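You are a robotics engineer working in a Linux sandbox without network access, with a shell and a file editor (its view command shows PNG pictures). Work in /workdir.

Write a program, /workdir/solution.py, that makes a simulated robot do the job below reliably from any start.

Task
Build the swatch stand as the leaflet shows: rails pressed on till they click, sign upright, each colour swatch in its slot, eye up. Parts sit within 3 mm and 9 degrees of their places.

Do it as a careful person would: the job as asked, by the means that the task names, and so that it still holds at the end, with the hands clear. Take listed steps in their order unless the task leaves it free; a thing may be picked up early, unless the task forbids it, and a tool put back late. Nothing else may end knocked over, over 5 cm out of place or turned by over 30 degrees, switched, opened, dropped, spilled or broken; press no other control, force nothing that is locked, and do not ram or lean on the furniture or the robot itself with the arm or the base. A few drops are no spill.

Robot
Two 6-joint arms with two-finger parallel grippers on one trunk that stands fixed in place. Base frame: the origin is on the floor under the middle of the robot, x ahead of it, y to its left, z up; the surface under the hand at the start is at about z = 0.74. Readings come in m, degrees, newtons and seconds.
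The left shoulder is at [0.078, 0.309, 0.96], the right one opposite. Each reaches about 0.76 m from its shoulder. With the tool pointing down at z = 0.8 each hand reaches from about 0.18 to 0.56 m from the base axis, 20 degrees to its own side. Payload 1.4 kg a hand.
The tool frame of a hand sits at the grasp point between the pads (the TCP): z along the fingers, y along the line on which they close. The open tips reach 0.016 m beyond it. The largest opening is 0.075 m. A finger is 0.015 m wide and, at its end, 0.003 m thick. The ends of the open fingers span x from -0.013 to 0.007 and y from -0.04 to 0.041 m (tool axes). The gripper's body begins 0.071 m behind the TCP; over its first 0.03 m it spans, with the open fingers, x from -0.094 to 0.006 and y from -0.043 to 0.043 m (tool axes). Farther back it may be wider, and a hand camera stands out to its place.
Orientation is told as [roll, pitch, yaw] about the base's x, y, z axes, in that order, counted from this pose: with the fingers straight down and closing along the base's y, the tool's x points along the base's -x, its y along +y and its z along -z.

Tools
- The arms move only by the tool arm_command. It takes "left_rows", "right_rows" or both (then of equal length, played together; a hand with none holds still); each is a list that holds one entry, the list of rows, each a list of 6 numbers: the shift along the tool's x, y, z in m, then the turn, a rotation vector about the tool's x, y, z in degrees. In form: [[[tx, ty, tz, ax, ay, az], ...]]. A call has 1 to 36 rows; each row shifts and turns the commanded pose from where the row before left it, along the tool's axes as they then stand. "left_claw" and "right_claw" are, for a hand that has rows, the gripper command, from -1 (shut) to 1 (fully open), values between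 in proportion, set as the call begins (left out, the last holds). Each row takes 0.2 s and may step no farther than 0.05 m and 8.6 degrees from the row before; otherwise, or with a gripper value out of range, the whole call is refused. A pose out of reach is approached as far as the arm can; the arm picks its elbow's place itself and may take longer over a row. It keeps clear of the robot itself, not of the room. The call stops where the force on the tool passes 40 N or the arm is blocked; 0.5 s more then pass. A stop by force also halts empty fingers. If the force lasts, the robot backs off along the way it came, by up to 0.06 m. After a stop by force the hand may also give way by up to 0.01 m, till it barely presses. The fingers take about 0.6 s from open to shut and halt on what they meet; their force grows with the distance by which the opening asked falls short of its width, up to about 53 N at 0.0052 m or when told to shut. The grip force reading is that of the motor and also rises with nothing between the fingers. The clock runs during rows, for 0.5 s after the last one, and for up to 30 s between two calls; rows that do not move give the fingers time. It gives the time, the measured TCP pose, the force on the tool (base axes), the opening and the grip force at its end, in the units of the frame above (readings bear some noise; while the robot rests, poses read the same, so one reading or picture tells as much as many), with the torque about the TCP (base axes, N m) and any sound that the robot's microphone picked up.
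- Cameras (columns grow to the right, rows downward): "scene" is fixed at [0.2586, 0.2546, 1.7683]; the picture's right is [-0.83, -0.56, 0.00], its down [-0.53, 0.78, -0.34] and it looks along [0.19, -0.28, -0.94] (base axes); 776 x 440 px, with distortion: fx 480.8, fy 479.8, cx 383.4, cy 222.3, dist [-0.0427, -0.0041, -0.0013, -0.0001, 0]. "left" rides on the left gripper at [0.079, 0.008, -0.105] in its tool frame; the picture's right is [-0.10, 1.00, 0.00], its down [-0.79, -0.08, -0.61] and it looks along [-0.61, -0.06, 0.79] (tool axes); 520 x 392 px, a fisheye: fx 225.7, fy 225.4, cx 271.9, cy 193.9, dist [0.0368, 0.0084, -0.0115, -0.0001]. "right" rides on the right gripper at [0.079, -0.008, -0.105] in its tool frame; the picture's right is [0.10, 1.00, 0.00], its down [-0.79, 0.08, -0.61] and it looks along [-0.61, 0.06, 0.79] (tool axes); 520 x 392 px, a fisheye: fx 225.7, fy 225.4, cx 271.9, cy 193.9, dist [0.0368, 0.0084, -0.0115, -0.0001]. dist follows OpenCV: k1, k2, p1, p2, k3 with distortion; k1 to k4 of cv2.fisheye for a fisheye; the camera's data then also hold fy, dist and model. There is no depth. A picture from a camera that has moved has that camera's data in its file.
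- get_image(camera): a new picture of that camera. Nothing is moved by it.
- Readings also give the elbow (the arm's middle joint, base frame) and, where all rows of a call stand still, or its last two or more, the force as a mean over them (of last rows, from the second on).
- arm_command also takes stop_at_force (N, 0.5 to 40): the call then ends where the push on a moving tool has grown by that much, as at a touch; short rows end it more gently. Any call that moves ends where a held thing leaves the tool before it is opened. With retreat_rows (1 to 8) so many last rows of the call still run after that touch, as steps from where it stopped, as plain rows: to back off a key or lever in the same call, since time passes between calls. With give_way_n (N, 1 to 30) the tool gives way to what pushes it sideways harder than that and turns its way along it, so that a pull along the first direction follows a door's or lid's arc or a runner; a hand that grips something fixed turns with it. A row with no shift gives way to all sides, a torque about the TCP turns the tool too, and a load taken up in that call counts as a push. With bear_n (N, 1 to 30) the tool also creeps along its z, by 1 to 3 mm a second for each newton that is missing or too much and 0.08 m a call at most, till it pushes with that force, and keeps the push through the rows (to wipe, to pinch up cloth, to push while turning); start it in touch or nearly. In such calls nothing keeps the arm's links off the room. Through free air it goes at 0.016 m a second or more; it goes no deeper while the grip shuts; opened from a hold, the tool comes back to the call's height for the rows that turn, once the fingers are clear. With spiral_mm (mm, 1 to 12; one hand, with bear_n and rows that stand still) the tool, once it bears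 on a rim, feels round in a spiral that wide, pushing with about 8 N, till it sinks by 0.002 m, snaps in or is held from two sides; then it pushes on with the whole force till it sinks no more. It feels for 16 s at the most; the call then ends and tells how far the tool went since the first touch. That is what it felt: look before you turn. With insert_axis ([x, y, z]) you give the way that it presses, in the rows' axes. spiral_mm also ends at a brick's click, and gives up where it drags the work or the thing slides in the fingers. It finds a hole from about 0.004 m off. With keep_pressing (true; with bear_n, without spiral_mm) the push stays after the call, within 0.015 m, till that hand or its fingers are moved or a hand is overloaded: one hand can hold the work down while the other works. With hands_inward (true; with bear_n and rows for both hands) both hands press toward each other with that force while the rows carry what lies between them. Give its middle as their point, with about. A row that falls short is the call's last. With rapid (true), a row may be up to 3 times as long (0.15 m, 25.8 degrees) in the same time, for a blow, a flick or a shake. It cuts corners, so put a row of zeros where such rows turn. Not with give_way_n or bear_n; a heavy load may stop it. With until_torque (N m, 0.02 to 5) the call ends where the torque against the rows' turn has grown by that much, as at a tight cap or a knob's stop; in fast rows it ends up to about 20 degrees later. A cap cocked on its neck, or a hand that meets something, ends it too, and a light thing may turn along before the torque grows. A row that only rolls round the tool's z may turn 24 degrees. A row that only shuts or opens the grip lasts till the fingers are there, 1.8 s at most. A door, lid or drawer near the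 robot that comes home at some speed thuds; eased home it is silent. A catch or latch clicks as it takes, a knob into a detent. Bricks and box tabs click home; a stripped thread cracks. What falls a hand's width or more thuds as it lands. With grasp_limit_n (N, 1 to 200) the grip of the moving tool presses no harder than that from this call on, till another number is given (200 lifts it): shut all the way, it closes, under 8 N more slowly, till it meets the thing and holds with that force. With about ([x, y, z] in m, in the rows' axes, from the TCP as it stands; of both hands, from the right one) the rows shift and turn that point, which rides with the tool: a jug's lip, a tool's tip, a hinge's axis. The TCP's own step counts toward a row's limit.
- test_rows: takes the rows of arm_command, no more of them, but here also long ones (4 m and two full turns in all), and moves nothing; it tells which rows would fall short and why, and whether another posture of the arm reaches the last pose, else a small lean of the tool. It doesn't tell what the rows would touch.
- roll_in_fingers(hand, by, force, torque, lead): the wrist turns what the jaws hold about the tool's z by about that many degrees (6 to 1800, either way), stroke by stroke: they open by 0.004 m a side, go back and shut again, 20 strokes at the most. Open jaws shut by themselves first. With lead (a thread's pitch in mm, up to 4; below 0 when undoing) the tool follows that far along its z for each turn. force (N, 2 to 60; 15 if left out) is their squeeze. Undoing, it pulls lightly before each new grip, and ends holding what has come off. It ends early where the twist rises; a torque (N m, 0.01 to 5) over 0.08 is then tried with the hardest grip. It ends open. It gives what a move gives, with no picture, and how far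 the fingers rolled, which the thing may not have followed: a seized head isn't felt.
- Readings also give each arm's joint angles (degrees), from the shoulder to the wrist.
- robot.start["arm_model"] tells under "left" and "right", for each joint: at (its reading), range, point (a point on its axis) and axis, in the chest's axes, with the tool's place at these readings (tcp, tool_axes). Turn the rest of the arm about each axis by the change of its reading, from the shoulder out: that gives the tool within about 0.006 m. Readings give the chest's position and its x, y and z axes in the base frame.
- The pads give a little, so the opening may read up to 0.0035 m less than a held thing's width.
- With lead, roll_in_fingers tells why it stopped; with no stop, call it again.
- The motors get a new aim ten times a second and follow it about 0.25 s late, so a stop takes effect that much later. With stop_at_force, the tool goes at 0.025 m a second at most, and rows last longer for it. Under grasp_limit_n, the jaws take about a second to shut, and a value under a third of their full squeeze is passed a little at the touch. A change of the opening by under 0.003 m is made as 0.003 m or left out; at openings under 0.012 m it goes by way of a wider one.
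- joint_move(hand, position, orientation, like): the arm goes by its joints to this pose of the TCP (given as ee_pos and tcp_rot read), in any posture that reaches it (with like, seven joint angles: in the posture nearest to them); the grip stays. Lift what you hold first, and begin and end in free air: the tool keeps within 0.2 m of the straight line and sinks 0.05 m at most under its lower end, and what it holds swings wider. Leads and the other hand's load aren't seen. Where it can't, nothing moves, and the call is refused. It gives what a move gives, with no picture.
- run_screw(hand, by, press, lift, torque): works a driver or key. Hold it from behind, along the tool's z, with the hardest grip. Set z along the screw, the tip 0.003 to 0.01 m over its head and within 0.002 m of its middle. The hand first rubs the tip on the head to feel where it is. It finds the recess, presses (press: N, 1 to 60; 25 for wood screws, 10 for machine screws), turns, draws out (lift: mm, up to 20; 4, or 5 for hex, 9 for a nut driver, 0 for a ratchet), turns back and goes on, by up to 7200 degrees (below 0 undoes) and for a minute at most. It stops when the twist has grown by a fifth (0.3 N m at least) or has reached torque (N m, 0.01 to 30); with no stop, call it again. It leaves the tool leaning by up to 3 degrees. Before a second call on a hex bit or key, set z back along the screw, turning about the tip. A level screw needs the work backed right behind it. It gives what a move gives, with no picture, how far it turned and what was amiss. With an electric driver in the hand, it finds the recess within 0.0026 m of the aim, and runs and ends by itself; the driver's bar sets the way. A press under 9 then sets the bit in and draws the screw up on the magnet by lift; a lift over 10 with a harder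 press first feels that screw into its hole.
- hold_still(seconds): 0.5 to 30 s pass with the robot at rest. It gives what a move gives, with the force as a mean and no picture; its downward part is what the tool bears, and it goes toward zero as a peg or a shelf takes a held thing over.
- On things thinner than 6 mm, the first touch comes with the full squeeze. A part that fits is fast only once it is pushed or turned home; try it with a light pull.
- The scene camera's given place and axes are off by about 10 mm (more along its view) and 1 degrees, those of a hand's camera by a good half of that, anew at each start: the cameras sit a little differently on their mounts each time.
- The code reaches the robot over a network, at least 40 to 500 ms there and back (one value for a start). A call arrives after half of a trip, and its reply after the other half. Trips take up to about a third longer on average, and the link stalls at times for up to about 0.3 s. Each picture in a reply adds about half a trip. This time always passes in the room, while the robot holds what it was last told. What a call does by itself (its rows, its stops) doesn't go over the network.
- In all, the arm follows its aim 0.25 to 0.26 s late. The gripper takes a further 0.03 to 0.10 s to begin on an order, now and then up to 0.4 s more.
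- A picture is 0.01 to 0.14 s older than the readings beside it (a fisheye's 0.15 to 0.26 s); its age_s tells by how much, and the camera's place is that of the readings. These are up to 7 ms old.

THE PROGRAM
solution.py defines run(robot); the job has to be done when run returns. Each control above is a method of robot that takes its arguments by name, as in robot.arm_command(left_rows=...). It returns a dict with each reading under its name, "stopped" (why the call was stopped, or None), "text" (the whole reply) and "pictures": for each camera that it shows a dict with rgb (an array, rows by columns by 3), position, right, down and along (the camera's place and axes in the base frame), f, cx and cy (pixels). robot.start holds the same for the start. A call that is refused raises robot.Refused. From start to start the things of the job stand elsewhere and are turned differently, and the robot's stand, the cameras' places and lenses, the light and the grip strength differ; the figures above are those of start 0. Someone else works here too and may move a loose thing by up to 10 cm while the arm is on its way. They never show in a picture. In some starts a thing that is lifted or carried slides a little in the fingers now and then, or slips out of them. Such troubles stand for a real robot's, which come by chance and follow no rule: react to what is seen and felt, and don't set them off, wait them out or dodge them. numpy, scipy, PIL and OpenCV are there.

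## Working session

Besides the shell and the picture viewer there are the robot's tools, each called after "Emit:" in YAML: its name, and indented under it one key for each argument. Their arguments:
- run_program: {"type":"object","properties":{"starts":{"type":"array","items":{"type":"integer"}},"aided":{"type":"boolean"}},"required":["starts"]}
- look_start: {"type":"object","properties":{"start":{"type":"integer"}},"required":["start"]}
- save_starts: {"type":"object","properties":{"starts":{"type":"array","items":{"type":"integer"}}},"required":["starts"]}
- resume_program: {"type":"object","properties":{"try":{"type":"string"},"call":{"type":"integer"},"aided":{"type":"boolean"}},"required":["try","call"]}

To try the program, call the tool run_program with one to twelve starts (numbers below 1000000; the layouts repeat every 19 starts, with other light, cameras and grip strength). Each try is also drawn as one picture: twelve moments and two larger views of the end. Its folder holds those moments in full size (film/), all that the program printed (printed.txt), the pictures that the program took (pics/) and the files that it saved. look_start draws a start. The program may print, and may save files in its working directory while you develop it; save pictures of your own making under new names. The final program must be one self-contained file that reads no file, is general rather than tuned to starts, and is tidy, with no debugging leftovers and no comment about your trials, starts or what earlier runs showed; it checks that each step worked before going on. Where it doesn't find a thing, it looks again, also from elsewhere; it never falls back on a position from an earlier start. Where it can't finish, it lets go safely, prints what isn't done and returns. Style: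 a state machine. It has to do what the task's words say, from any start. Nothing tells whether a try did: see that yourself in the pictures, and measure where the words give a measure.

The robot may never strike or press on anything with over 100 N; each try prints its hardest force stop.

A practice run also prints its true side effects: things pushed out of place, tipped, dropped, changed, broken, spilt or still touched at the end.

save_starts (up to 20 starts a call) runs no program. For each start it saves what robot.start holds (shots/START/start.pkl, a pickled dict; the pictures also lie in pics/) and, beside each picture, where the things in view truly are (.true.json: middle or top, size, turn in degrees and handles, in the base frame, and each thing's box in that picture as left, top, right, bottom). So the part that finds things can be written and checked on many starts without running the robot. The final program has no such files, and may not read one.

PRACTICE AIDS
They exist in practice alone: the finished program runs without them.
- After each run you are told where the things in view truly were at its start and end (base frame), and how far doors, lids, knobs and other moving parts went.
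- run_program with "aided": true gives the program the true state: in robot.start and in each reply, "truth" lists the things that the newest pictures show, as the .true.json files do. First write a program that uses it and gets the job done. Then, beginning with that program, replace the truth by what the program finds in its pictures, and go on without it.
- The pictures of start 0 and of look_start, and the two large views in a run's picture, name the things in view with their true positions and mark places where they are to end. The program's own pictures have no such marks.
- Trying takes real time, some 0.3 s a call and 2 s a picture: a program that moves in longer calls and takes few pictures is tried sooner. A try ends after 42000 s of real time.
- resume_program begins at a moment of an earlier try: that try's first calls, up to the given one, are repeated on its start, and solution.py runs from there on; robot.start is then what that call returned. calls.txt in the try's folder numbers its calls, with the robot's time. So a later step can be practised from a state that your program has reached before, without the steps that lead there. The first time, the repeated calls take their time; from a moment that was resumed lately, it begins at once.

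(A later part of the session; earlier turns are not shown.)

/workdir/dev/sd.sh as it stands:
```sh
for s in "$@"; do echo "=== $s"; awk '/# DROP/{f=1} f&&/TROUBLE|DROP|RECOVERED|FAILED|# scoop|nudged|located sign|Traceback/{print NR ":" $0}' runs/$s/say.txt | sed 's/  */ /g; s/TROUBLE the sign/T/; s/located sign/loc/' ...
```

```bash
cd /workdir; cat src/b_rig.py
```

```text
from a_base import *

# ---------------------------------------------------------------- moving and looking

TIPS = np.array([3.0, 0.0, 14.0])
STILL = [0.0] * 6
DRAG = 0.15
EASE = np.array([1, 2, 3, 2, 1]) / 9
PUSHED = spread((1.5, 1.5, 0), (0, 0, 0.6))
STORED = spread(2, 0.5)


class Trouble(Exception):
    """A step did not come out as it should; a thing may be lost and have to be found anew."""

    def __init__(self, message, lost=None):
        super().__init__(message)
        self.lost = lost


def between(A, B, step, turn):
    """Poses on the straight way from A to B, the last one being B."""
    shift, angle = distance(A, B)
    count = int(max(1, np.ceil(shift / step), np.ceil(angle / turn)))
    return [nudged(A, difference(A, B) * k / count) for k in range(1, count + 1)]


def eased(poses):
    """The same way in steps that grow at its start and shrink at its end, so that the soft joints do not swing."""
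    shares = np.cumsum(np.convolve(np.ones(len(poses) - 1), EASE))
    steps = np.minimum(shares.astype(int), len(poses) - 2)
    return [nudged(poses[k], difference(poses[k], poses[k + 1]) * (share - k)) for k, share in zip(steps, shares)]


def row_between(A, B):
    step = inv(A) @ B
    return [*map(float, step[:3, 3] / 1000), *map(float, Rotation.from_matrix(step[:3, :3]).as_rotvec(degrees=True))]


def tips_at(position, yaw=0, lean=0, tilt=0):
    """The tool pose that puts the middle of the fingertips at a place."""
    return tool_pose(position, yaw, lean, tilt) @ pose(-TIPS)


def looking_at(target, yaw, lean=25, reach=200):
    """The tool pose whose camera sees a place well clear of the fingers."""
    return tool_pose(target, yaw, lean) @ pose((0.31 * reach - 79, 0, 105 - 0.95 * reach))


@cache
def gripper_points(opening):
    """Points on the fingers, the gripper's body and its camera, in the tool's axes."""
    points = []
    for z in np.r_[15, 12:-61:-4]:
        rear, front = np.interp(-z, (-15, 24, 60), (-1.5, -38, -72)), np.interp(-z, (-15, -12), (3, 7.4))
        thick = np.interp(-z, (-15, 14, 52, 60), (2.5, 7.6, 23.4, 26))
        points += [(x, side * (opening / 2 + y), z) for x in np.linspace(rear, front, int((front - rear) / 4) + 2)
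                   for y in (0, thick) for side in (-1, 1)]
    points += product(np.linspace(-94, 7, 9), np.linspace(-45, 45, 9), (-66,))
    points += product(np.linspace(55, 100, 4), (-25, 0, 25), (-85,))
    return np.array(points)


def clearance(points, bodies, level=TABLE_Z):
    """Least distance from the points to the table's level and to the boxes of the bodies (below 0: inside)."""
    least = points[:, 2].min() - level
    for body in bodies:
        local = apply(inv(body.T), points)
        near = (np.maximum(body.low.min(0)[:3] - local, local - body.high.max(0)[:3]) < 25).all(1)
        if near.any():
            out = body.outside(points[near])
            least = min(least, (np.linalg.norm(np.maximum(out, 0), axis=2) + np.minimum(out.max(2), 0)).min())
    return least


class Rig:
    """The robot's two arms and cameras, and the things that have been found so far."""

    def __init__(self, robot):
        self.robot, self.belief, self.scene, self.unseen = robot, Belief(), [], []
        self.arms = [Arm(name, self.belief, robot.start) for name in ("left", "right")]
        self.stations = [Frame(self.belief) for _ in range(6)]
        self.reply, self.clicks, self.hands_gap = robot.start, 0, 185

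    def note(self, *words):
        pass

    def other(self, arm):
        return self.arms[1 - self.arms.index(arm)]

    def play(self, arm, commands, opening=None, rest=3, **options):
        """Runs an arm through commanded poses. Returns whether it got to the last one."""
        if opening is not None:
            options[arm.name + "_claw"] = float(np.clip(opening / 37.5 - 1, -1, 1))
        poses = [arm.command]
        for T in commands:
            poses += between(poses[-1], T, 48, 8.4)
        poses += [poses[-1]] * rest
        for first in range(0, len(poses) - 1, 36):
            some = poses[first:first + 37]
            rows = [STILL if A is B else row_between(A, B) for A, B in zip(some, some[1:])]
            self.reply = self.robot.arm_command(**{arm.name + "_rows": [rows]}, **options)
            arrived = self.take_reply(arm, some)
            if not arrived:
                break
        if arm.held and opening is None and arm.opening < arm.grip_width / 2:
            part, arm.held = arm.held, None
            part.put(None, part.T, np.zeros(6))
            raise Trouble(f"the {part.name} slipped out of the fingers", part)
        if "meet the other arm" in self.reply["text"]:
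            self.hands_gap += 15
            raise Trouble("the arms are in each other's way")
        return arrived

    def take_reply(self, arm, poses):
        """Notes the readings, any click, and the pose that the arm is now commanded to."""
        for each in self.arms:
            each.read(self.reply)
        self.clicks += bool(re.search("heard:.*(snap|click)", self.reply["text"]))
        short = re.search(r"out of reach.*?row (\d+).*?short by ([\d.]+) m and ([\d.]+)", self.reply["text"])
        if self.reply["stopped"]:
            arm.command, arm.heading = arm.reading, np.zeros(6)
        elif short:
            A, B = poses[int(short[1]) - 1], poses[int(short[1])]
            shift, angle = distance(A, B)
            missing = (1000 * float(short[2]) + 5 * float(short[3])) / (shift + 5 * angle + 1e-6)
            arm.command, arm.astray = nudged(A, difference(A, B) * max(0, 1 - missing)), True
        else:
            arm.command = poses[-1]
        return not (self.reply["stopped"] or short)

    def move(self, arm, *targets, pace=30, free=True, load=0, **options):
        """Takes the true tool through the targets on straight lines, leading each joint by its friction.
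        With a load (N), the held part bears down and is dragged along."""
        poses, commands, start = [arm.T], [], arm.joints
        for T in targets:
            poses += between(poses[-1], T, pace, pace / 5)
        joints = start
        for before, T in zip(poses, poses[1:]):
            goal = arm.aim(T)
            arm.heading = np.where(np.abs(goal - joints) > 0.04, np.sign(goal - joints), arm.heading)
            lead = arm.heading * (arm.friction + BACKLASH) + arm.slack
            if load:
                lead += arm.wind_up(load * (DRAG * unit((T - before)[:3, 3] + 1e-9) - UP), arm.held.T[:3, 3])
            commands.append(arm.commanded(goal + lead))
            start, joints = joints, goal
        arrived = self.play(arm, eased([arm.command, *commands]), **options)
        if arrived and free and not load and not arm.astray:
            arm.learn_lag(arm.joints - start)
        return arrived

    def push(self, arm, forces):
        """Presses the fingertips straight down with each force (N) in turn."""
        commands = [arm.commanded(arm.joints + arm.wind_up(-force * UP, apply(arm.T, TIPS))) for force in forces]
        self.play(arm, [shifted(T, (max(0, 2 - frame_room(T)), 0, 0)) for T in commands])
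        arm.heading = np.zeros(6)

    def outline(self, arm, opening):
        """Points on a gripper and on what it holds, in the tool's axes."""
        load = [apply(arm.held.mean, arm.held.points[::6])] if arm.held else []
        return np.vstack([gripper_points(round(opening)), *load])

    def obstacles(self, arm):
        return [body for body in self.scene + self.unseen if body is not arm.held]

    def travel(self, arm, goal, opening=None):
        """Goes to a pose by the joints, as far over and in front of the things on the table as needed."""
        points, things, plans = self.outline(arm, max(opening or 0, arm.opening)), self.obstacles(arm), []
        start = arm.T
        enough = min(20, *(clearance(apply(T, points), things) - 2 for T in (start, goal)))
        for rise, back in sorted(product((0, 30, 60, 100), (0, 50, 100, 160)), key=sum):
            top = max(start[2, 3], goal[2, 3]) + rise
            stops = [shifted(T, (-np.clip(T[0, 3] - 380, 0, back), 0, top - T[2, 3])) for T in (start, goal)] if rise + back else []
            if any(arm.room(T) < 1 for T in stops):
                continue
            joints = [arm.inverse(T)[0] for T in (start, *stops, goal)]
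            way = [arm.chain(q)[0] for a, b in zip(joints, joints[1:])
                   for q in np.linspace(a, b, int(np.abs(b - a).max() / 4) + 2)[1:]][:-1] + [goal]
            plans.append((min(min(clearance(apply(T, points), things), 20 + frame_room(T)) for T in way), way))
            if plans[-1][0] >= enough:
                break
        self.move(arm, *max(plans, key=lambda plan: plan[0])[1], pace=45, opening=opening)
        if self.reply["stopped"] or distance(arm.T, goal)[0] > 40:
            raise Trouble("the arm was stopped on its way")
        if arm.astray:
            self.recommand(arm)

    def recommand(self, arm):
        """Gives an arm its commanded pose outright, which is only roughly known once a row has fallen short."""
        angles = Rotation.from_matrix(arm.command[:3, :3] @ TOOL_DOWN).as_euler("xyz", degrees=True)
        arm.astray = False
        self.reply = self.robot.joint_move(hand=arm.name, position=(arm.command[:3, 3] / 1000).tolist(),
                                           orientation=angles.tolist(), like=list(self.reply[arm.name + "_joint angles"]))
        self.take_reply(arm, [arm.command] * 2)

    def within_reach(self, arm, T):
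        """The pose, drawn back toward the shoulder until it is well within reach."""
        for _ in range(40):
            if min(arm.inverse(T)[1], arm.inverse(arm.chain(arm.aim(T))[0])[1]) >= 2 and arm.aim(T)[2] >= 40:
                break
            T = shifted(T, 4 * unit((arm.base - T[:3, 3]) * (1, 1, 0)))
        return T

    def watch(self, arm, target):
        """Brings a hand's camera to its own side of a place, out of the other hand's way."""
        T = tool_pose(target + (-80, 205 * arm.side, 85), -25 * arm.side, 25) @ pose((-79, 0, 105))
        gap = arm.side * (arm.chain(arm.aim(T))[0] - self.other(arm).reading)[1, 3]
        T = shifted(T, (0, arm.side * max(0, self.hands_gap - gap), 0))
        if distance(arm.T, T)[0] > 25 or arm.side * (T - arm.T)[1, 3] > 8:
            self.travel(arm, T, 0)

    def settle(self, arm, T, within=1.0, tries=3):
        """Repeats a move until the readings are at its goal."""
        for _ in range(tries):
            shift, angle = distance(arm.T, T)
            if shift < within and angle < within / 2:
                return
            self.move(arm, T)

    def grip(self, arm, opening, **options):
        self.play(arm, [], opening, rest=1, **options)

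    def look(self, arm):
        """A picture taken once the arm has come to rest."""
        for _ in range(3):
            time.sleep(0.3)
            picture = self.robot.get_image(camera=arm.name)["pictures"][arm.name]
            if distance(camera_pose(picture), arm.reading @ arm.mount)[0] < 2.5:
                break
            self.play(arm, [])
        view, other = View(arm, picture, self.scene), self.other(arm)
        if np.linalg.norm((other.T - arm.T)[:3, 3]) < 300:
            points = gripper_points(round(other.opening))
            _, y, z = points.T
            for piece in (z < -55, (z > -61) & (y <= 0), (z > -61) & (y >= 0)):
                view.hide(apply(other.T, points[piece]))
        view.take_tints([body for body in self.scene if body.kind == "swatch"], self.scene)
        return view

    def store(self, view, parent=None):
        """Keeps a picture usable after the hand has moved on, by giving its camera a frame of its own."""
        station = self.stations.pop(0)
        station.put(parent, inv(parent.T) @ view.camera.T if parent else view.camera.T, STORED)
        view.camera = station
        self.stations.append(station)
        return view

    def see(self, view, *bodies, need=0.4):
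        """Fits bodies to a view. Returns the agreement, or 0 if it is less than needed."""
        score = fit(view, bodies, lambda: Marks.on_bodies(view, bodies, self.scene), need)
        return score * (score >= need)

    def follow(self, view, bodies, sigmas, pivot=None):
        """Like see, but while the fit is poor allows for ever wider motions of the first body."""
        start, before, best, result = self.belief.save(), bodies[0].mean, 0.0, None
        for sigma in sigmas:
            bodies[0].loosen(sigma, pivot)
            score = self.see(view, *bodies)
            shift, angle = distance(before, bodies[0].mean)
            if score > max(best + 0.06, 0.35 + min(shift + angle, 30) / 80):
                best, result = score, self.belief.save()
            self.belief.restore(start)
            if best > 0.72:
                break
        self.belief.restore(result or start)
        return best

    def other_way_up(self, view, part, margin):
        """Turns the estimate of a part over if a rail's slots ask for that, or else if it explains more edges by a margin.
        Returns whether it did."""
        start, results = self.belief.save(), []
        agree = slots_agree(view, part, self.scene) if part.kind == "rail" else None
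        for turned in (False, True) if agree is None else (not agree,):
            if turned:
                part.turn_over()
            part.loosen(spread(1, 1))
            if self.see(view, part, need=0.5) or agree is not None:
                results.append((Marks.on_bodies(view, [part], self.scene).evidence() - margin * turned, turned, self.belief.save()))
            self.belief.restore(start)
        self.note("turn", agree, [r[:2] for r in results])
        _, turned, result = max(results, key=lambda result: result[0], default=(0, False, start))
        self.belief.restore(result)
        return turned

    def keep_track(self, view, bodies):
        """Fits something that stands free, with what sits in it, to a view. While the fit is poor, allows that it
        was pushed, that the arm is off (unless the other things then fit worse), and that it stands elsewhere.
        Raises Trouble if it does, or is not found."""
        body, start, before = bodies[0], self.belief.save(), bodies[0].T
        best, result = 0.0, None

        def others_evidence():
            return Marks.on_bodies(view, [other for other in self.scene if other not in bodies], self.scene).evidence()

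        for doubt in (None, "pushed", "arm", "moved"):
            body.loosen(PUSHED * (doubt == "pushed"))
            self.belief.loosen(view.arm.block[12:], 6 * PLAY_SIGMA * (doubt == "arm"))
            if doubt == "moved":
                poses = [pose(before[:3, 3], rz(turn) @ before[:3, :3]) for turn in range(-24, 25, 4)]
                hunt([view], body, self.scene, poses, grid(110, 110, 5, 5), 0.5)
            else:
                self.see(view, *bodies, need=0.05)
            marks = Marks.on_bodies(view, bodies, self.scene)
            evidence, fitted, others = marks.evidence(), self.belief.save(), doubt == "arm" and others_evidence()
            self.belief.restore(start)
            if doubt == "arm":
                evidence -= max(0, others_evidence() - others)
            if evidence > max(1.07 * best + 5, 0.12 * len(marks)):
                best, result = evidence, fitted
                self.note("track", doubt, evidence, len(marks)) if doubt else None
            if result and marks.score() > {None: 0.72, "pushed": 0.55}.get(doubt, 1):
                break
        if not result:
            raise Trouble(f"the {body.name} is not where it was", body)
        self.belief.restore(result)
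        if np.any(np.greater(distance(before, body.T), (15, 6))):
            raise Trouble(f"the {body.name} has moved")
```

```bash
cd /workdir; grep -n "^class \|^def \|^[A-Z_, ]* = " src/a_base.py | cut -c1-150; awk '/^class Arm/,/^class Body/' src/a_base.py
```

```text
21:UP = np.array([0.0, 0.0, 1.0])
22:TOOL_DOWN = np.diag([-1.0, 1.0, -1.0])
23:TABLE_Z = 740.0
26:def rx(angle):
31:def ry(angle):
36:def rz(angle):
41:def unit(vector):
45:def pose(position=(0, 0, 0), rotation=np.eye(3)):
46:    T = np.eye(4)
51:def inv(T):
55:def apply(T, points):
59:def shifted(T, shift):
63:def nudged(T, step):
68:def difference(A, B):
73:def distance(A, B):
78:def yaw_of(T):
82:def wrap(angle, period=360):
86:def tool_pose(position, yaw=0, lean=0, tilt=0):
91:def ring(corners):
96:def spread(shift, turn):
101:def frame_twists(origin, axes):
108:class Belief:
146:class Frame:
172:        G = self.parent.twists() if self.parent else np.zeros((6, len(self.belief.cov)))
179:UPPER_ARM, FOREARM, FOREARM_BEND, WRIST_LINK = 264.0, 252.24, 13.76, 74.0
180:WRIST_TO_TCP = np.array([44.0, 0.0, 166.3])
181:STEADY_REACH = UPPER_ARM + FOREARM - 5
182:JOINT_LOW = np.array([-120, -88, 0, -88, -88, -118])
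183:JOINT_HIGH = np.array([120, 118, 175, 88, 88, 118])
184:OFFSET_SIGMA = np.radians([1.0, 1.0, 1.0, 2.0, 2.5, 2.5])
185:SAG = np.radians([0.0, 0.0, 1.6, 2.9, 1.7, 0.0])
186:SAG_SIGMA = np.radians([0.0, 1.0, 1.5, 3.0, 3.0, 2.0])
187:PLAY_SIGMA = np.radians([0.1, 0.08, 0.1, 0.2, 0.3, 0.3])
188:BACKLASH = np.array([0.1, 0, 0, 0, 0, 0.04])
189:STIFFNESS = np.array([80, 80, 80, 10, 10, 10])
190:FRICTION_LAG = np.array([0.25, 0.3, 0.25, 0.4, 0.4, 0.4])
193:def frame_room(T):
199:class Arm:
246:        T = pose(wrist + hand @ TOOL_DOWN @ WRIST_TO_TCP, hand @ TOOL_DOWN)
254:        M = rz(-azimuth) @ T[:3, :3] @ TOOL_DOWN
284:        G = np.zeros((6, len(self.belief.cov)))
323:COLOURS = dict(
329:SIDE_LIGHT = np.array([0.63, 0.59, 0.54])
330:OTHER_LIGHTS = np.array([(0.38, 0.35, 0.31), (1.15, 1.13, 1.1)])
331:SUNLIGHT = 1.25
332:ROWS = dict(high=("white", "grey", "brown", "black"), middle=("green", "teal", "blue", "purple"),
334:RAIL_HEIGHT = dict(low=16, middle=32, high=48)
335:RAIL_Y = dict(low=-62, middle=-14, high=34)
336:SLOT_X, SLOT_DEPTH, RIDGE_DEPTH, CHAMFER = (-60, -20, 20, 60), 10, 14, 1.5
337:SLAB, RAIL_Z, RIDGE_TOP, RIDGE_Y, TENON_X, TENON_TOP = 13, 13.4, 27, 78.5, 87, 22
338:CORNER = 8
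339:TRAY_FLOOR, STRIP_TOP, SIGN_STRIP_X = 4, 16, 100
340:TRAY_PLACES = tuple(product((-85, -25), (-70, 0, 70)))
343:class Body(Frame):
400:def make_plinth(belief):
413:def make_tray(belief):
427:def make_rail(belief, name):
438:def make_swatch(belief):
449:def make_sign(belief):
462:def make_leaflet(belief):
470:OPPONENT = np.array([[1 / 3, 1 / 3, 1 / 3], [1.5, -1.5, 0], [0.9, 0.9, -1.8]], np.float32)
471:EDGE_NOISE = 0.35
472:ON_LEVEL = spread((5, 5, 0.3), (0.1, 0.1, 3))
473:FACE_SPOTS = np.array(list(product((-9, -3, 3, 9), (0,), range(5, 46, 5))))
474:FINGER_OUTER = np.array([[7.2, 2.6, 13.6], [7.15, 5.35, -1], [7.25, 7.64, -14.2], [7.3, 15.9, -34], [7.3, 23.4, -52]])
475:FINGER_INNER = np.array([[-37.55, 1.58, -24], [-23.5, 0.5, -9], [-12.4, 0.05, 4], [-1.4, 0.17, 15]])
476:FINGER_TIP = np.array([[7.6, 0.9, 12.2], [7.4, 1.7, 12.85]])
477:FINGER_ROOT = np.array([[7.3, 27, -60], [7.3, 0, -60], [7.3, 0, 14], [-70, 4, -58]])
480:def camera_pose(picture):
481:    U, _, V = np.linalg.svd(np.array([picture["right"], picture["down"], picture["along"]]).T)
485:def sample(image, pixels):
492:def cast(bodies, eye, rays, tints=()):
498:        T = body.T
527:def exposed(colour, limit):
533:def colour_gap(seen, own, limit, light):
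540:def octant(facing):
544:def shaded(colour, facing, side_light):
548:class View:
604:        T = self.camera.T if T is None else T
645:class Marks:
771:def fit(view, frames, make_marks, need, close=False):
776:    G = np.vstack([frame.twists() - view.camera.twists() for frame in frames])
800:def search(marks, radii):
822:def family(holder, scene):
827:def no_bonus(view, T, shifts):
831:def scan(view, bodies, poses, shifts, blur, bonus=no_bonus):
848:def distinct(poses, count):
856:def choose(views, body, scene, guesses, sigma, need, bonus=no_bonus):
874:        G = body.twists() - camera.twists()
882:def hunt(views, body, scene, poses, shifts, need, blur=2, tries=8, bonus=no_bonus):
888:def apart_from(bodies, part):
897:def novelty(view, part, scene):
920:class Silhouette:
944:            T = nudged(T, steps[best])
961:def slots_agree(view, rail, scene):
978:def swatch_contrast(view, T, shifts):
986:def swatch_colour(views, swatch):
1000:def name_colours(colours, names):
1009:def grid(half_x, half_y, step_x, step_y, rotation=np.eye(3)):
class Arm:
    """One arm: kinematics, latest readings, and the estimated difference between read and true joints.

    The difference (mean, rad) is a fixed offset, a sag under the hand's weight and a changing play;
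    the slack of the gears comes on top of it.
    """

    def __init__(self, name, belief, start):
        self.name, self.belief = name, belief
        self.side = 1 if name == "left" else -1
        self.base = np.array([60.0, 300.0 * self.side, 960.0])
        self.mean = np.r_[np.zeros(6), SAG, np.zeros(6)]
        belief.add(self, np.r_[OFFSET_SIGMA, SAG_SIGMA, PLAY_SIGMA])
        self.parent = self.joints = self.held = self.grip_width = self.cached = None
        self.slack, self.astray = np.zeros(6), False
        self.read(start)
        self.command, self.gain, self.sides = self.reading, np.ones(3, np.float32), np.tile(SIDE_LIGHT, (8, 1))
        self.droop, self.friction, self.heading = np.zeros(6), FRICTION_LAG.copy(), np.zeros(6)
        self.mount = inv(self.reading) @ camera_pose(start["pictures"][name])
        self.camera = Frame(belief, self, self.mount, spread((6, 4, 8), 0.5))

    def read(self, reply):
        roll, pitch, yaw = reply[self.name + "_tcp_rot"]
        self.reading = pose(1000 * np.array(reply[self.name + "_ee_pos"]), rz(yaw) @ ry(pitch) @ rx(roll) @ TOOL_DOWN)
        self.opening = 1000 * reply[self.name + "_opening"]
        joints = self.inverse(self.reading)[0]
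        if self.joints is not None:
            self.slack = np.clip(self.slack - (joints - self.joints), -BACKLASH, BACKLASH)
            self.forget_play(np.exp(-np.abs(joints - self.joints).mean() / 3 - np.abs(joints - self.joints) / 2))
        self.joints = joints

    def forget_play(self, keep):
        self.belief.fade(self.block[12:], keep, PLAY_SIGMA)
        self.mean = np.r_[self.mean[:12], self.mean[12:] * keep]

    def nudge(self, step):
        self.mean = self.mean + step

    def chain(self, q):
        """TCP pose, and a point on and the direction of each joint axis."""
        plane = rz(q[0])
        shoulder = self.base + plane[:, 0] * 20
        elbow = shoulder + plane @ ry(q[1]) @ UP * UPPER_ARM
        fold = elbow + plane @ ry(q[1] + q[2] - FOREARM_BEND) @ UP * FOREARM
        link = plane @ ry(q[1] + q[2] + q[3] - 180)
        wrist = fold - link[:, 2] * WRIST_LINK
        hand = link @ rx(q[4]) @ rz(q[5])
        T = pose(wrist + hand @ TOOL_DOWN @ WRIST_TO_TCP, hand @ TOOL_DOWN)
        points = np.array([self.base, shoulder, elbow, fold, wrist, wrist])
        return T, points, np.array([UP, plane[:, 1], plane[:, 1], plane[:, 1], link[:, 0], hand[:, 2]])

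    def inverse(self, T):
        """Joint angles for a TCP pose, and the room left to the nearest limit (mm of reach or degrees)."""
        wrist = T[:3, 3] - T[:3, :3] @ WRIST_TO_TCP - self.base
        azimuth = np.degrees(np.arctan2(wrist[1], wrist[0]))
        M = rz(-azimuth) @ T[:3, :3] @ TOOL_DOWN
        pitch = np.arctan2(M[0, 2], M[2, 2])
        out = np.hypot(*wrist[:2]) - 20 + WRIST_LINK * np.sin(pitch)
        high = wrist[2] + WRIST_LINK * np.cos(pitch)
        span = np.hypot(out, high)
        bend = np.arccos(np.clip((span ** 2 - UPPER_ARM ** 2 - FOREARM ** 2) / (2 * UPPER_ARM * FOREARM), -1, 1))
        shoulder = np.arctan2(out, high) - np.arctan2(FOREARM * np.sin(bend), UPPER_ARM + FOREARM * np.cos(bend))
        elbow = bend + np.radians(FOREARM_BEND)
        q = np.r_[azimuth, np.degrees([shoulder, elbow, pitch + np.pi - shoulder - elbow,
                                       np.arcsin(np.clip(-M[1, 2], -1, 1)), np.arctan2(M[1, 0], M[1, 1])])]
        return q, min(STEADY_REACH - span, (q - JOINT_LOW).min(), (JOINT_HIGH - q).min())

    def levers(self, q):
        """Lever (m) of the hand's weight about each joint."""
        T, points, axes = self.chain(q)
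        return (axes * np.cross(T[:3, 3] - 130 * T[:3, 2] - points, -UP)).sum(1) / 1000

    def error(self, q):
        return np.degrees(self.mean[:6] + self.mean[6:12] * self.levers(q) + self.mean[12:]) + self.slack

    @property
    def T(self):
        """Where the tool truly is."""
        if not self.cached or self.cached[0] is not self.joints or self.cached[1] is not self.mean:
            self.cached = self.joints, self.mean, self.chain(self.joints + self.error(self.joints))[0]
        return self.cached[2]

    def twists(self):
        _, points, axes = self.chain(self.joints + self.error(self.joints))
        joint = np.vstack([np.cross(points, axes).T, axes.T])
        G = np.zeros((6, len(self.belief.cov)))
        G[:, self.block] = np.hstack([joint, joint * self.levers(self.joints), joint])
        return G

    def aim(self, T):
        """The joint readings at which the tool truly is at T."""
        q = self.inverse(T)[0]
        return q - self.error(q)

    def commanded(self, q):
        """The pose to command so that the joints come to these readings, the elbow kept bent: near full
        stretch the arm does not hold steady."""
        q = q + self.droop
        q = q + max(0, FOREARM_BEND + 14 - q[2]) * np.array([0, -0.49, 1, -0.51, 0, 0])
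        return self.chain(np.clip(q, JOINT_LOW, JOINT_HIGH))[0]

    def wind_up(self, force, point):
        """How far the joints have to be commanded beyond their place to exert a force (N) at a point."""
        _, points, axes = self.chain(self.joints + self.error(self.joints))
        return np.degrees((axes * np.cross(point - points, force)).sum(1) / 1000 / STIFFNESS)

    def learn_lag(self, travel):
        """Splits what the joints fell short of their command into a droop and a friction part."""
        surprise = self.inverse(self.command)[0] - self.joints - self.droop - self.heading * self.friction
        surprise *= (travel * self.heading > 0.05) | (surprise * self.heading > 0)
        self.droop += 0.55 * surprise
        self.friction = np.clip(self.friction + 0.12 * surprise * self.heading, 0.1, 1.5)

    def room(self, T):
        """The least margin of a true tool pose to the joint limits, the reach and the robot's own frame."""
        q, room = self.inverse(T)
        if room < -10:
            return room
        read = self.chain(q - self.error(q))[0]
        return min(room, self.inverse(read)[1], frame_room(read))


# ---------------------------------------------------------------- parts

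COLOURS = dict(
    table=(174, 155, 120), tray=(172, 165, 146), wood=(218, 184, 132), plinth=(80, 80, 82), bevel=(58, 58, 58),
    steel=(150, 150, 152), sign=(228, 228, 228), finger=(70, 70, 72),
    white=(230, 230, 230), grey=(150, 155, 160), brown=(150, 108, 80), black=(58, 57, 55),
    green=(70, 160, 95), teal=(55, 162, 160), blue=(70, 108, 205), purple=(130, 85, 185),
    red=(198, 65, 60), orange=(238, 125, 55), yellow=(232, 198, 55), pink=(225, 118, 165))
SIDE_LIGHT = np.array([0.63, 0.59, 0.54])
OTHER_LIGHTS = np.array([(0.38, 0.35, 0.31), (1.15, 1.13, 1.1)])
SUNLIGHT = 1.25
ROWS = dict(high=("white", "grey", "brown", "black"), middle=("green", "teal", "blue", "purple"),
            low=("red", "orange", "yellow", "pink"))
RAIL_HEIGHT = dict(low=16, middle=32, high=48)
RAIL_Y = dict(low=-62, middle=-14, high=34)
SLOT_X, SLOT_DEPTH, RIDGE_DEPTH, CHAMFER = (-60, -20, 20, 60), 10, 14, 1.5
SLAB, RAIL_Z, RIDGE_TOP, RIDGE_Y, TENON_X, TENON_TOP = 13, 13.4, 27, 78.5, 87, 22
CORNER = 8
TRAY_FLOOR, STRIP_TOP, SIGN_STRIP_X = 4, 16, 100
TRAY_PLACES = tuple(product((-85, -25), (-70, 0, 70)))


class Body(Frame):
```

```bash
cd /workdir; sed -n 190,198p src/a_base.py; cat dev/ed.py; cat dev/devw.py; cat dev/sg1.py; sh dev/sd.sh 048_start401 048_start405 048_start406 048_start407 048_start408
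```

```text
FRICTION_LAG = np.array([0.25, 0.3, 0.25, 0.4, 0.4, 0.4])


def frame_room(T):
    """How far the hand's camera is in front of or above the robot's frame."""
    x, _, z = apply(T, (79, 0, -105))
    return max(x - 200, z - 870)


class Ed:
    def __init__(s,n): s.p=f'/workdir/src/{n}.py';s.t=open(s.p).read()
    def __enter__(s): return s
    def __exit__(s,e,*a):
        if not e: compile(s.t,s.p,'exec');open(s.p,'w').write(s.t)
    def rep(s,a,b,n=1): assert s.t.count(a)==n,(s.t.count(a),a);s.t=s.t.replace(a,b)
    def span(s,a,b,new):
        assert s.t.count(a)==1,(s.t.count(a),a);i=s.t.index(a);j=s.t.index(b,i+1) if b else len(s.t);s.t=s.t[:i]+new+s.t[j:]
"""development wrapper: logs calls, fits and checkpoints"""
import sys,os,time,pickle,json,traceback,glob
os.environ['OMP_NUM_THREADS']=os.environ['OPENBLAS_NUM_THREADS']='1'
sys.path[:0]=['/workdir/src','/workdir/dev']
import a_base,b_rig,c_job
from c_job import *
cv2.setNumThreads(1)
np.set_printoptions(precision=1,suppress=True,linewidth=220)
SKIP=0;N=[0];LAST=[None];JOB=[None];IM={}
def say(*a):
    with open('say.txt','a') as f: print(*[round(float(x),2) if isinstance(x,(float,np.floating)) else x for x in a],file=f)
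class Proxy:
    def __init__(s,robot): s.robot=robot;s.start=robot.start;s.Refused=robot.Refused
    def __getattr__(s,name):
        def f(**kw):
            r=getattr(s.robot,name)(**kw);N[0]+=1;LAST[0]=r
            rec={k:v for k,v in r.items() if k!='pictures'}
            if 'pictures' in r and r['pictures']:
                rec['pictures']={c:{**p,'rgb':cv2.imencode('.jpg',p['rgb'],[1,97,cv2.IMWRITE_JPEG_SAMPLING_FACTOR,cv2.IMWRITE_JPEG_SAMPLING_FACTOR_444])[1]} for c,p in r['pictures'].items()}
            with open('calls.pk','ab') as g: pickle.dump((N[0],name,kw,rec),g)
            return r
        return f
def overlay(view,marks,tag,q):
    n=getattr(view,'n',N[0])
    with open('marks.pk','ab') as g: pickle.dump((n,tag,q,marks.pixels.astype(np.float32),marks.agreement(marks.pixels).astype(np.float16) if len(marks) else []),g)
_fit=a_base.fit;_hunt=a_base.choose;depth=[0]
def fit(view,frames,mk,need,**k):
    rel=[inv(view.arm.T)@f.T for f in frames];R=view.arm.T[:3,:3]
    q=_fit(view,frames,mk,need,**k)
    if not depth[0]:
        for f,A in list(zip(frames,rel))[:1]:
            d=difference(A,inv(view.arm.T)@f.T);m=mk();say('   see',getattr(view,'n',N[0]),f.name+'+'*(len(frames)>1),q,'OK' if q>=need else 'FAIL',len(m),'d',R@d[:3],np.degrees(R@d[3:]))
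        overlay(view,m,frames[0].name,q)
    return q
def hunt(views,body,scene,*a,**k):
    depth[0]+=1
    try: q=_hunt(views,body,scene,*a,**k)
    finally: depth[0]-=1
    if q: say('   hunt',N[0],body.name,q,body.T[:3,3],yaw_of(body.T),'up',body.T[:3,2])
    if q:
        for v in views[:1] if len(views)==1 or body.holder else []: overlay(v,Marks.on_bodies(v,[body],list({*scene,body})),body.name,q)
    return q
for m in(a_base,b_rig,c_job): m.fit=fit;m.choose=hunt
Arm.astray=False;Job.hands_gap=185
class Dev(Job):
    def note(s,*a): say('  #',*a)
    def look(s,arm):
        v=super().look(arm);v.n=N[0];s.truth=LAST[0].get('truth');return v
    def play(s,arm,commands,opening=None,rest=3,**o):
        s.q0=arm.joints;ok=super().play(arm,commands,opening,rest,**o);r=s.reply
        ex=[l for l in r['text'].split('\n') if l.strip() and not any(l.startswith(k) for k in('time_s','left_','right_','chest','left joints','right joints'))]
        if not getattr(s,'inmove',0) or ex or not ok: say('  ',N[0],arm.name[0],'play',o or '',arm.T[:3,3],'F',r[arm.name+'_force'],'op',arm.opening,r['stopped'] or '',ex or '')
        return ok
    def move(s,arm,*T,**o):
        s.inmove=1;dr,fr=arm.droop.copy(),arm.friction.copy()
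        for t in T:
            if arm.room(t)<0: say('   !! unreachable',t[:3,3],arm.inverse(t))
        ok=super().move(arm,*T,**o);s.inmove=0;d=difference(T[-1],arm.T)
        with open('moves.pk','ab') as g: pickle.dump(dict(n=N[0],h=arm.name,q0=s.q0,q=arm.joints,goal=arm.aim(T[-1]),cmd=arm.inverse(arm.command)[0],head=arm.heading,droop=dr,fr=fr,ok=ok,o=o,held=bool(arm.held),mean=arm.mean),g)
        say('  ',N[0],arm.name[0],'to',T[-1][:3,3],'err',d[:3],np.degrees(d[3:]),'F',np.round(s.reply[arm.name+'_force']),'op',arm.opening)
        return ok
    def step(s,state):
        rb=s.robot;s.robot=None;rp=s.reply;s.reply={k:v for k,v in rp.items() if k!='pictures'}
        vw=s.views;s.views={}
        c=s.__class__;s.__class__=Dev;pickle.dump((s,state.__name__),open(f'ck_{N[0]:04d}_{state.__name__}.pk','wb'));s.robot=rb;s.__class__=c;s.views=vw
        say('==',N[0],state.__name__,'t',s.reply['time_s'],'cpu',time.process_time())
        if state.__name__=='back_off' and s.todo and SKIP and s.troubles>=SKIP and not any(a.held for a in s.arms) and s.todo[0].kind=='swatch':
            p=s.todo.pop(0);s.troubles=0;say('  # SKIP',p.name);s.lost=[t for t in s.lost if t is not p];s.scene.remove(p)
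            if not s.todo: return s.finish
        return super().step(state)
def resume(robot):
    """the checkpoint whose clock matches robot.start, if any"""
    if not os.path.exists('/workdir/dev/resume.txt'): return None
    for f in open('/workdir/dev/resume.txt').read().split():
        for g in glob.glob('/workdir/runs/'+f):
            s,name=pickle.load(open(g,'rb'))
            if robot.start.get('time_s',1)>0:
                B=Belief();s.plinth.bars=make_plinth(B).bars+[(b[0],198,22) for b in s.plinth.bars if b[-1]==22]
                for b in s.trays.values(): b.bars=make_tray(B).bars
                if isinstance(s.slides,int): s.slides=Counter({s.plinth:s.slides})
                N[0]=int(os.path.basename(g).split('_')[1]);return s,name
def run(robot,cls=Dev,first=None):
    p=Proxy(robot);got=resume(robot)
    if got: s,name=got;s.__class__=cls;s.robot=p;state=getattr(s,first or name)
    else: s=cls(p);state=None
    try: s.run(state)
    except Exception: say(traceback.format_exc());print(traceback.format_exc()[-150:])
    for a in s.arms: say(a.name,'off',np.degrees(a.mean[:6]),'sag',np.degrees(a.mean[6:12]),'fr',a.friction,'mount',a.camera.mean[:3,3])
    say('end',N[0],'t',s.reply['time_s'],'cpu',time.process_time(),'plinth',s.plinth.T[:3,3],yaw_of(s.plinth.T))
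from rp import *
import c_job
for run in ('047_start284','047_start288'):
    s=pickle.load(open(f'/workdir/v/sg_{run}.pk','rb'));s.note=lambda *a:print('  #',*a)
    print([ (t.T[:3,3],yaw_of(t.T)) for t in s.trays.values()])
    t=time.time();g=s.plan_scoop();print(time.time()-t)
    if g: print(g.before(0),g.arm.inverse(g.before(0)))
sign=s.sign
for P in [(480,0,960),(440,0,980),(500,0,930),(460,0,1000),(400,0,980)]:
  c_job.SIGN_OVER_PLACE=P;out=[]
  s.note=lambda *a:out.append(max(a[1]))
  for giver in s.arms:
    for ang in (90,180):
        for yaw in (0,180):
            for lean in (20,5,-10):
                sign.parent=None;sign.mean=np.eye(4)
                rest,w,h=rest_frame(sign,ry(ang)@UP)
                sign.parent=giver;sign.mean=inv(rest@tips_at((0,0,h-12),yaw,lean))
                s.plan_sign_over(giver,s.other(giver),sign)
  print(P,out)
=== 048_start401
994: # DROP carry [ 472.3 -230.9 804.9] -99.9
1014: # loc 0.89 [ 459.7 -208.5 766.9] 89.58 [ 1. -0. -0.2]
1027: # scoop 90 18.07 left 20.0 [-30. 13.4 0. 20. 24. 2.4 749.1]
1080: # RECOVERED right [ -2.4 -1.1 125.7]
1082: # DROP carry [ 478.5 -241.7 795.7] 88.65
1102: # loc 0.88 [ 457.6 -238. 768.3] 87.65 [ 1. -0. -0.2]
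1115: # scoop -90 55.86 right 14.0 [ 30. 8.2 0. 20. -36. 0.2 740.9]
1116: # scoop 180 11.59 left 20.0 [ 30. 16. 180. 20. -16. 3. 11.4]
1138: # T is not between the fingers
1156: # loc 0.84 [ 488. -218.1 765.9] 88.65 [ 1. -0. -0.2]
1168: # scoop 90 16.59 left 20.0 [ 0. 13.4 0. 20. 24. 2.4 742.6]
1187: # T is not between the fingers
1205: # loc 0.86 [ 494.3 -240.7 765.3] 89.06 [ 1. -0. -0.2]
1219: # scoop 90 12.99 left 20.0 [ 0. 16. 0. 20. 20. 2. 742.3]
1236: # T is not where it was
1237: # FAILED
1238: # FAILED
=== 048_start405
1112: # DROP carry [ 516.3 -288.9 811.5] -95.97
1128: # loc 0.81 [ 513.2 -291.9 744.8] 83.78 [-0.9 0.1 0.5]
1141: # scoop 0 1.87 left 20.0 [ 0. 16. 180. 20. 0. 7.4 7.4]
1145: # TROUBLE the arm was stopped on its way
1160: # scoop 0 1.94 left 20.0 [ 0. 16. 180. 20. 0. 7.5 7.5]
1164: # TROUBLE the arm was stopped on its way
1179: # scoop 0 1.93 left 20.0 [ 0. 16. 180. 20. 0. 7.5 7.5]
1182: # TROUBLE the arms are in each other's way
1183: # FAILED
1184: # FAILED
=== 048_start406
1202: # DROP carry [ 544.8 -249.9 805.9] -89.78
1218: # loc 0.9 [ 534. -250.1 744.7] 90.57 [-0.9 -0. 0.4]
1231: # scoop 0 1.28 left 20.0 [ 0. 16. 180. 20. 0. 8. 15.7]
1253: # RECOVERED left [ 0.5 0. 128.1]
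1265: # TROUBLE the arm was stopped on its way
1275: # RECOVERED left [ 0.5 0. 128.1]
1284: # DROP carry [ 425.5 -103.3 811. ] 90.65
1307: # loc 0.91 [393.9 -95.2 776.5] 91.53 [-1. -0. 0.]
1320: # scoop 0 23.86 right 28.0 [-30. 16. 0. 20. 36. 2.3 770.6]
1321: # scoop -90 3.13 right 20.0 [ 0. 16. 180. 20. -4. 6.9 15.6]
1393: # RECOVERED left [ 6.3 0. 120. ]
1402: # DROP carry [ 430.6 -104.6 799.6] 91.3
1430: # loc 0.92 [413.4 -30.2 764.6] 96.07 [-1. -0.1 0. ]
1443: # scoop 0 23.82 right 20.0 [ 0. 13.4 0. 20. 28. 1.3 755. ]
1452: # TROUBLE the arm was stopped on its way
1469: # scoop 0 23.56 right 20.0 [ 0. 13.4 0. 20. 28. 1.3 755. ]
1477: # TROUBLE the arm was stopped on its way
1494: # scoop 0 23.78 right 20.0 [ 0. 13.4 0. 20. 28. 1.3 755. ]
1502: # TROUBLE the arm was stopped on its way
1503: # FAILED
1504: # FAILED
=== 048_start407
1057: # DROP lift [ 544.4 -245.5 804.5] -89.36
1073: # loc 0.83 [ 537.7 -244.9 744.7] 90.41 [-0.9 -0. 0.5]
1090: # scoop 0 0.95 left 20.0 [ 0. 16. 180. 20. 0. 8. 20.1]
1109: # RECOVERED left [ 1.7 -0. 126.1]
1123: # DROP carry [411.4 -85.4 809.8] 95.64
1139: # loc 0.89 [405.6 -74.5 774.1] 115.35 [-0.9 -0.4 0.1]
1152: # scoop 0 17.39 right 28.0 [ 0. 16. 0. -10. 24. 5.3 752.1]
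1157: # TROUBLE the arm was stopped on its way
1173: # scoop 0 17.39 right 28.0 [ 0. 16. 0. -10. 24. 5.3 751.8]
1178: # TROUBLE the arm was stopped on its way
1194: # scoop 0 17.39 right 28.0 [ 0. 16. 0. -10. 24. 5.3 751.8]
1199: # TROUBLE the arm was stopped on its way
1200: # FAILED
1201: # FAILED
=== 048_start408
1224: # DROP carry [ 528.2 -339.3 807.6] -92.3
1234: # loc 0.0 [ 521.8 -327.6 811.7] -96.18 [-0. 0. 1.]
1244: # loc 0.88 [ 522.8 -341.9 767.7] 87.88 [ 1. -0. -0.2]
1256: # scoop 180 28.69 right 14.0 [ 0. 8.2 0. -10. 12. 2.7 2.7]
1279: # T is not between the fingers
1297: # loc 0.82 [ 535.1 -341.9 763.4] 82.88 [ 1. -0.1 -0.2]
1309: # TROUBLE there is no way to take the sign
1326: # loc 0.83 [ 536.1 -345. 761.7] 82.82 [ 1. -0.1 -0.2]
1338: # TROUBLE there is no way to take the sign
1339: # FAILED
1340: # FAILED
```

```bash
cd /workdir; sed -n 1115,1140p runs/048_start401/say.txt | cut -c1-200; echo; sed -n 1256,1282p runs/048_start408/say.txt | cut -c1-200;  sh dev/sd.sh 048_start409 048_start410 048_start411 | tail -50
```

```text
  # scoop -90 55.86 right 14.0 [ 30.    8.2   0.   20.  -36.    0.2 740.9]
  # scoop 180 11.59 left 20.0 [ 30.   16.  180.   20.  -16.    3.   11.4]
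  # grasp sign 11.59 left 20.0 [ 30.   16.  180.   20.  -16.    3.   11.4]
   489 r to [ 330. -340.  930.] err [-2.2  0.8 -2.1] [ 0.   0.3 -0.4] F [1. 0. 0.] op 74.9
   490 l to [ 409.4 -205.2  799.4] err [-0.6 -0.7  0.5] [-0.4 -0.  -0. ] F [1. 2. 2.] op 20.2
   see 491 tray+ 0.67 OK 372 d [-1.2  1.4 -0.9] [0.4 0.2 0. ]
   see 491 sign 0.86 OK 216 d [1.2 0.  0.3] [-0.  -0.1  0.1]
   492 l to [ 441.2 -206.6  783.1] err [-1.7 -3.   8.3] [-1.3 -0.4 -0. ] F [-1.  2.  2.] op 20.2
   see 493 tray+ 0.64 OK 210 d [ 0.2 -2.5  1.5] [-0.6 -0.5  0.1]
   see 493 sign 0.59 OK 179 d [-2.   0.  -0.9] [ 0.2  0.8 -0.3]
   see 493 sign 0.58 OK 206 d [-3.8  4.1 -0.2] [-0.2  0.6 -1.2]
  # track pushed 71.1 206
   494 l to [ 438.1 -202.2  783.3] err [ 0.6 -4.8  8. ] [-2.2 -0.5 -0.1] F [ 1. -2. -0.] op 19.8
   495 l to [ 460.1 -203.6  771.4] err [ -6.4 -12.9  19.2] [-1.8 -1.1 -1. ] F [-6.  5.  6.] op 19.8
   see 496 tray+ 0.16 FAIL 113 d [0. 0. 0.] [0. 0. 0.]
   see 496 sign 0.48 OK 185 d [ 1.2 -3.5  3.1] [-0.4  0.2 -0.9]
   see 496 sign 0.76 OK 195 d [ 9.8 -5.3 -0.8] [ 0.1  0.3 -0.9]
  # track pushed 91.31 195
   497 l to [ 469.3 -208.8  771.3] err [ -1.9 -14.8  17.8] [-3.4 -1.1 -1.5] F [-6.  4.  7.] op 19.8
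   498 l to [ 469.3 -208.8  771.3] err [ -1.5 -13.7  17.5] [-3.4 -1.4 -1.2] F [-5. -1.  8.] op 19.4
== 498 lift t 1762.9 cpu 297.29
   499 l play  [ 478.8 -202.8  773.3] F [-0.6, 0.2, 6.2] op 0.0  
   500 l play  [ 484.9 -202.6  782.5] F [1.7, -4.2, 5.0] op 19.4  
  # TROUBLE the sign is not between the fingers
== 500 back_off t 1765.0 cpu 297.3
   501 l to [ 443.4 -183.3  802.8] err [  2.6  20.2 -30. ] [4.5 1.9 1.6] F [ 1. -2. -2.] op 20.2

  # scoop 180 28.69 right 14.0 [  0.    8.2   0.  -10.   12.    2.7   2.7]
  # grasp sign 28.69 right 14.0 [  0.    8.2   0.  -10.   12.    2.7   2.7]
   555 r to [ 467.2 -334.2  797.8] err [8.8 1.7 8.8] [ 0.6 -3.4  0.1] F [-2. -1.  5.] op 13.8
   see 556 tray+ 0.41 FAIL 105 d [0. 0. 0.] [0. 0. 0.]
   see 556 sign 0.64 OK 113 d [ 1.2 -0.4 -0.4] [0.  0.1 0.1]
   see 556 sign 0.63 OK 113 d [ 2.6 -0.8 -1.1] [0.1 0.2 0. ]
   557 r to [ 499.3 -335.2  783.1] err [ 6.4  2.3 14.9] [ 0.8 -3.4  0.7] F [-7.  1. 10.] op 14.0
   see 558 tray+ 0.41 FAIL 36 d [0. 0. 0.] [0. 0. 0.]
   see 558 sign 0.63 OK 166 d [-0.2 -1.  -1.2] [ 0.1  0.3 -0.2]
   see 558 sign 0.68 OK 169 d [ 0.4 -1.1 -1.5] [ 0.1  0.3 -0.3]
   559 r to [ 499.5 -335.4  783.2] err [ 7.   2.4 14.4] [ 0.8 -3.4  0.7] F [-8.  1. 13.] op 13.8
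   560 r to [ 522.2 -335.9  772.6] err [ 9.   3.  21.8] [ 0.8 -4.7 -0. ] F [-13.   1.  17.] op 13.8
   see 561 tray+ -0.01 FAIL 29 d [0. 0. 0.] [0. 0. 0.]
   see 561 sign 0.22 OK 168 d [3.8 0.5 3.7] [-0.4 -0.5  0.6]
   see 561 sign 0.52 OK 188 d [11.1 -2.5  0.8] [-0.  -0.  -1.5]
  # track pushed 62.81 188
   see 561 sign 0.46 OK 160 d [ 9.  -4.3  2.3] [ 0.7  0.3 -0.5]
   hunt 561 sign 0.63 [ 550.9 -348.3  768.7] 87.12 up [ 1.  -0.  -0.2]
   562 r to [ 532.3 -337.9  772.7] err [ 9.8  3.6 19.6] [ 0.5 -4.1  0.5] F [-13.   1.  20.] op 14.2
   563 r to [ 532.3 -337.9  772.7] err [ 9.2  3.  17.8] [ 0.4 -3.6  0.2] F [-12.   2.  21.] op 14.2
== 563 lift t 2018.3 cpu 334.37
   564 r play  [ 549.4 -336.2  799.2] F [-6.5, 1.8, 19.0] op 0.0  
   565 r play  [ 549.3 -336.2  799. ] F [-5.1, 1.6, 18.5] op 14.0  
  # TROUBLE the sign is not between the fingers
== 565 back_off t 2020.5 cpu 334.38
   566 r to [ 503.4 -325.2  815.6] err [  0.2  -7.  -13.7] [-0.4  2.4 -1.3] F [ 4. -0.  2.] op 13.6
   568 r to [ 330. -340.  930.] err [-37.7  -0.1  -8.5] [ 0.3 10.9 -0.2] F [-5.  0. -0.] op 14.0
=== 048_start409
934: # DROP lift [ 486.6 -243.8 807.4] -91.69
954: # loc 0.83 [ 487.2 -242.1 743.7] 88.54 [-0. -0. 1.]
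959: # scoop 0 0.0 right 20.0 [ 0. 16. 0. 20. 0. 8. 854.2]
978: # RECOVERED right [ -3.3 -0. 125.3]
980: # DROP carry [ 478.4 -243.5 795.5] 88.41
1000: # loc 0.9 [ 445.3 -263.6 745.2] 87.95 [-0.9 0. 0.5]
1013: # scoop 0 0.0 left 20.0 [ 0. 16. 180. 20. 0. 8. 18.5]
1016: # TROUBLE the arms are in each other's way
1031: # scoop 0 0.0 left 20.0 [ 0. 16. 180. 20. 0. 8. 18.2]
1051: # RECOVERED left [ 0.9 -0. 126.1]
1055: # DROP carry [342.4 -71.6 813.2] 123.82
1066: # loc 0.72 [339.3 -41.2 767.7] 131.09 [ 0.8 0.7 -0.1]
1079: # scoop 0 50.05 left 20.0 [-30. 9.5 180. 20. 48. 0.6 753.3]
1080: # scoop -90 18.7 right 28.0 [ 30. 16. 0. 20. -28. 2.8 752.2]
1132: # RECOVERED left [ 1. -0.4 125.1]
=== 048_start410
1065: # DROP carry [ 502.2 -229. 809.8] -90.96
1085: # loc 0.86 [ 500.6 -227.3 743.4] 89.94 [ 0. -0. 1.]
1090: # scoop 0 0.57 right 20.0 [ 0. 16. 0. 20. 0. 8. 854.4]
1110: # RECOVERED right [ -2.1 0. 126.2]
1114: # DROP carry [ 423.9 -188.5 816.9] -121.09
1134: # loc 0.75 [ 375.9 -306.5 765.5] 60.7 [ 0.9 -0.5 -0.1]
1147: # scoop 90 23.71 right 28.0 [ 0. 14.7 0. 20. 40. 2.2 22.2]
1195: # RECOVERED left [ -2.1 0. 123.5]
1197: # DROP carry [ 399.5 -110. 824. ] -91.28
1212: # loc 0.0 [386.3 -91.8 819.6] -91.12 [-0. 0. 1.]
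1227: # loc 0.76 [ 263.5 -160.5 748.1] 83.63 [-1. 0.1 0. ]
1235: # TROUBLE it found no way there; nothing moved
1245: # TROUBLE it found no way there; nothing moved
1255: # TROUBLE it found no way there; nothing moved
1256: # FAILED
1257: # FAILED
=== 048_start411
1245: # DROP lift [ 530.9 -349.1 794.4] -89.81
1259: # loc 0.0 [ 526.2 -348.8 807.8] -89.84 [-0. -0. 1.]
1264: # loc 0.0 [ 526.2 -348.8 807.8] -89.84 [-0. -0. 1.]
1278: # loc 0.86 [ 519.1 -349.8 745. ] 89.48 [-0.9 0. 0.5]
1290: # scoop 0 2.01 right 20.0 [ 0. 16. 0. 20. 0. 8. 23.4]
1297: # TROUBLE the arm was stopped on its way
1312: # scoop 0 2.03 right 20.0 [ 0. 16. 0. 20. 0. 8. 23.4]
1319: # TROUBLE the arm was stopped on its way
1334: # scoop 0 2.03 right 20.0 [ 0. 16. 0. 20. 0. 8. 23.3]
1341: # TROUBLE the arm was stopped on its way
1342: # FAILED
1343: # FAILED
```

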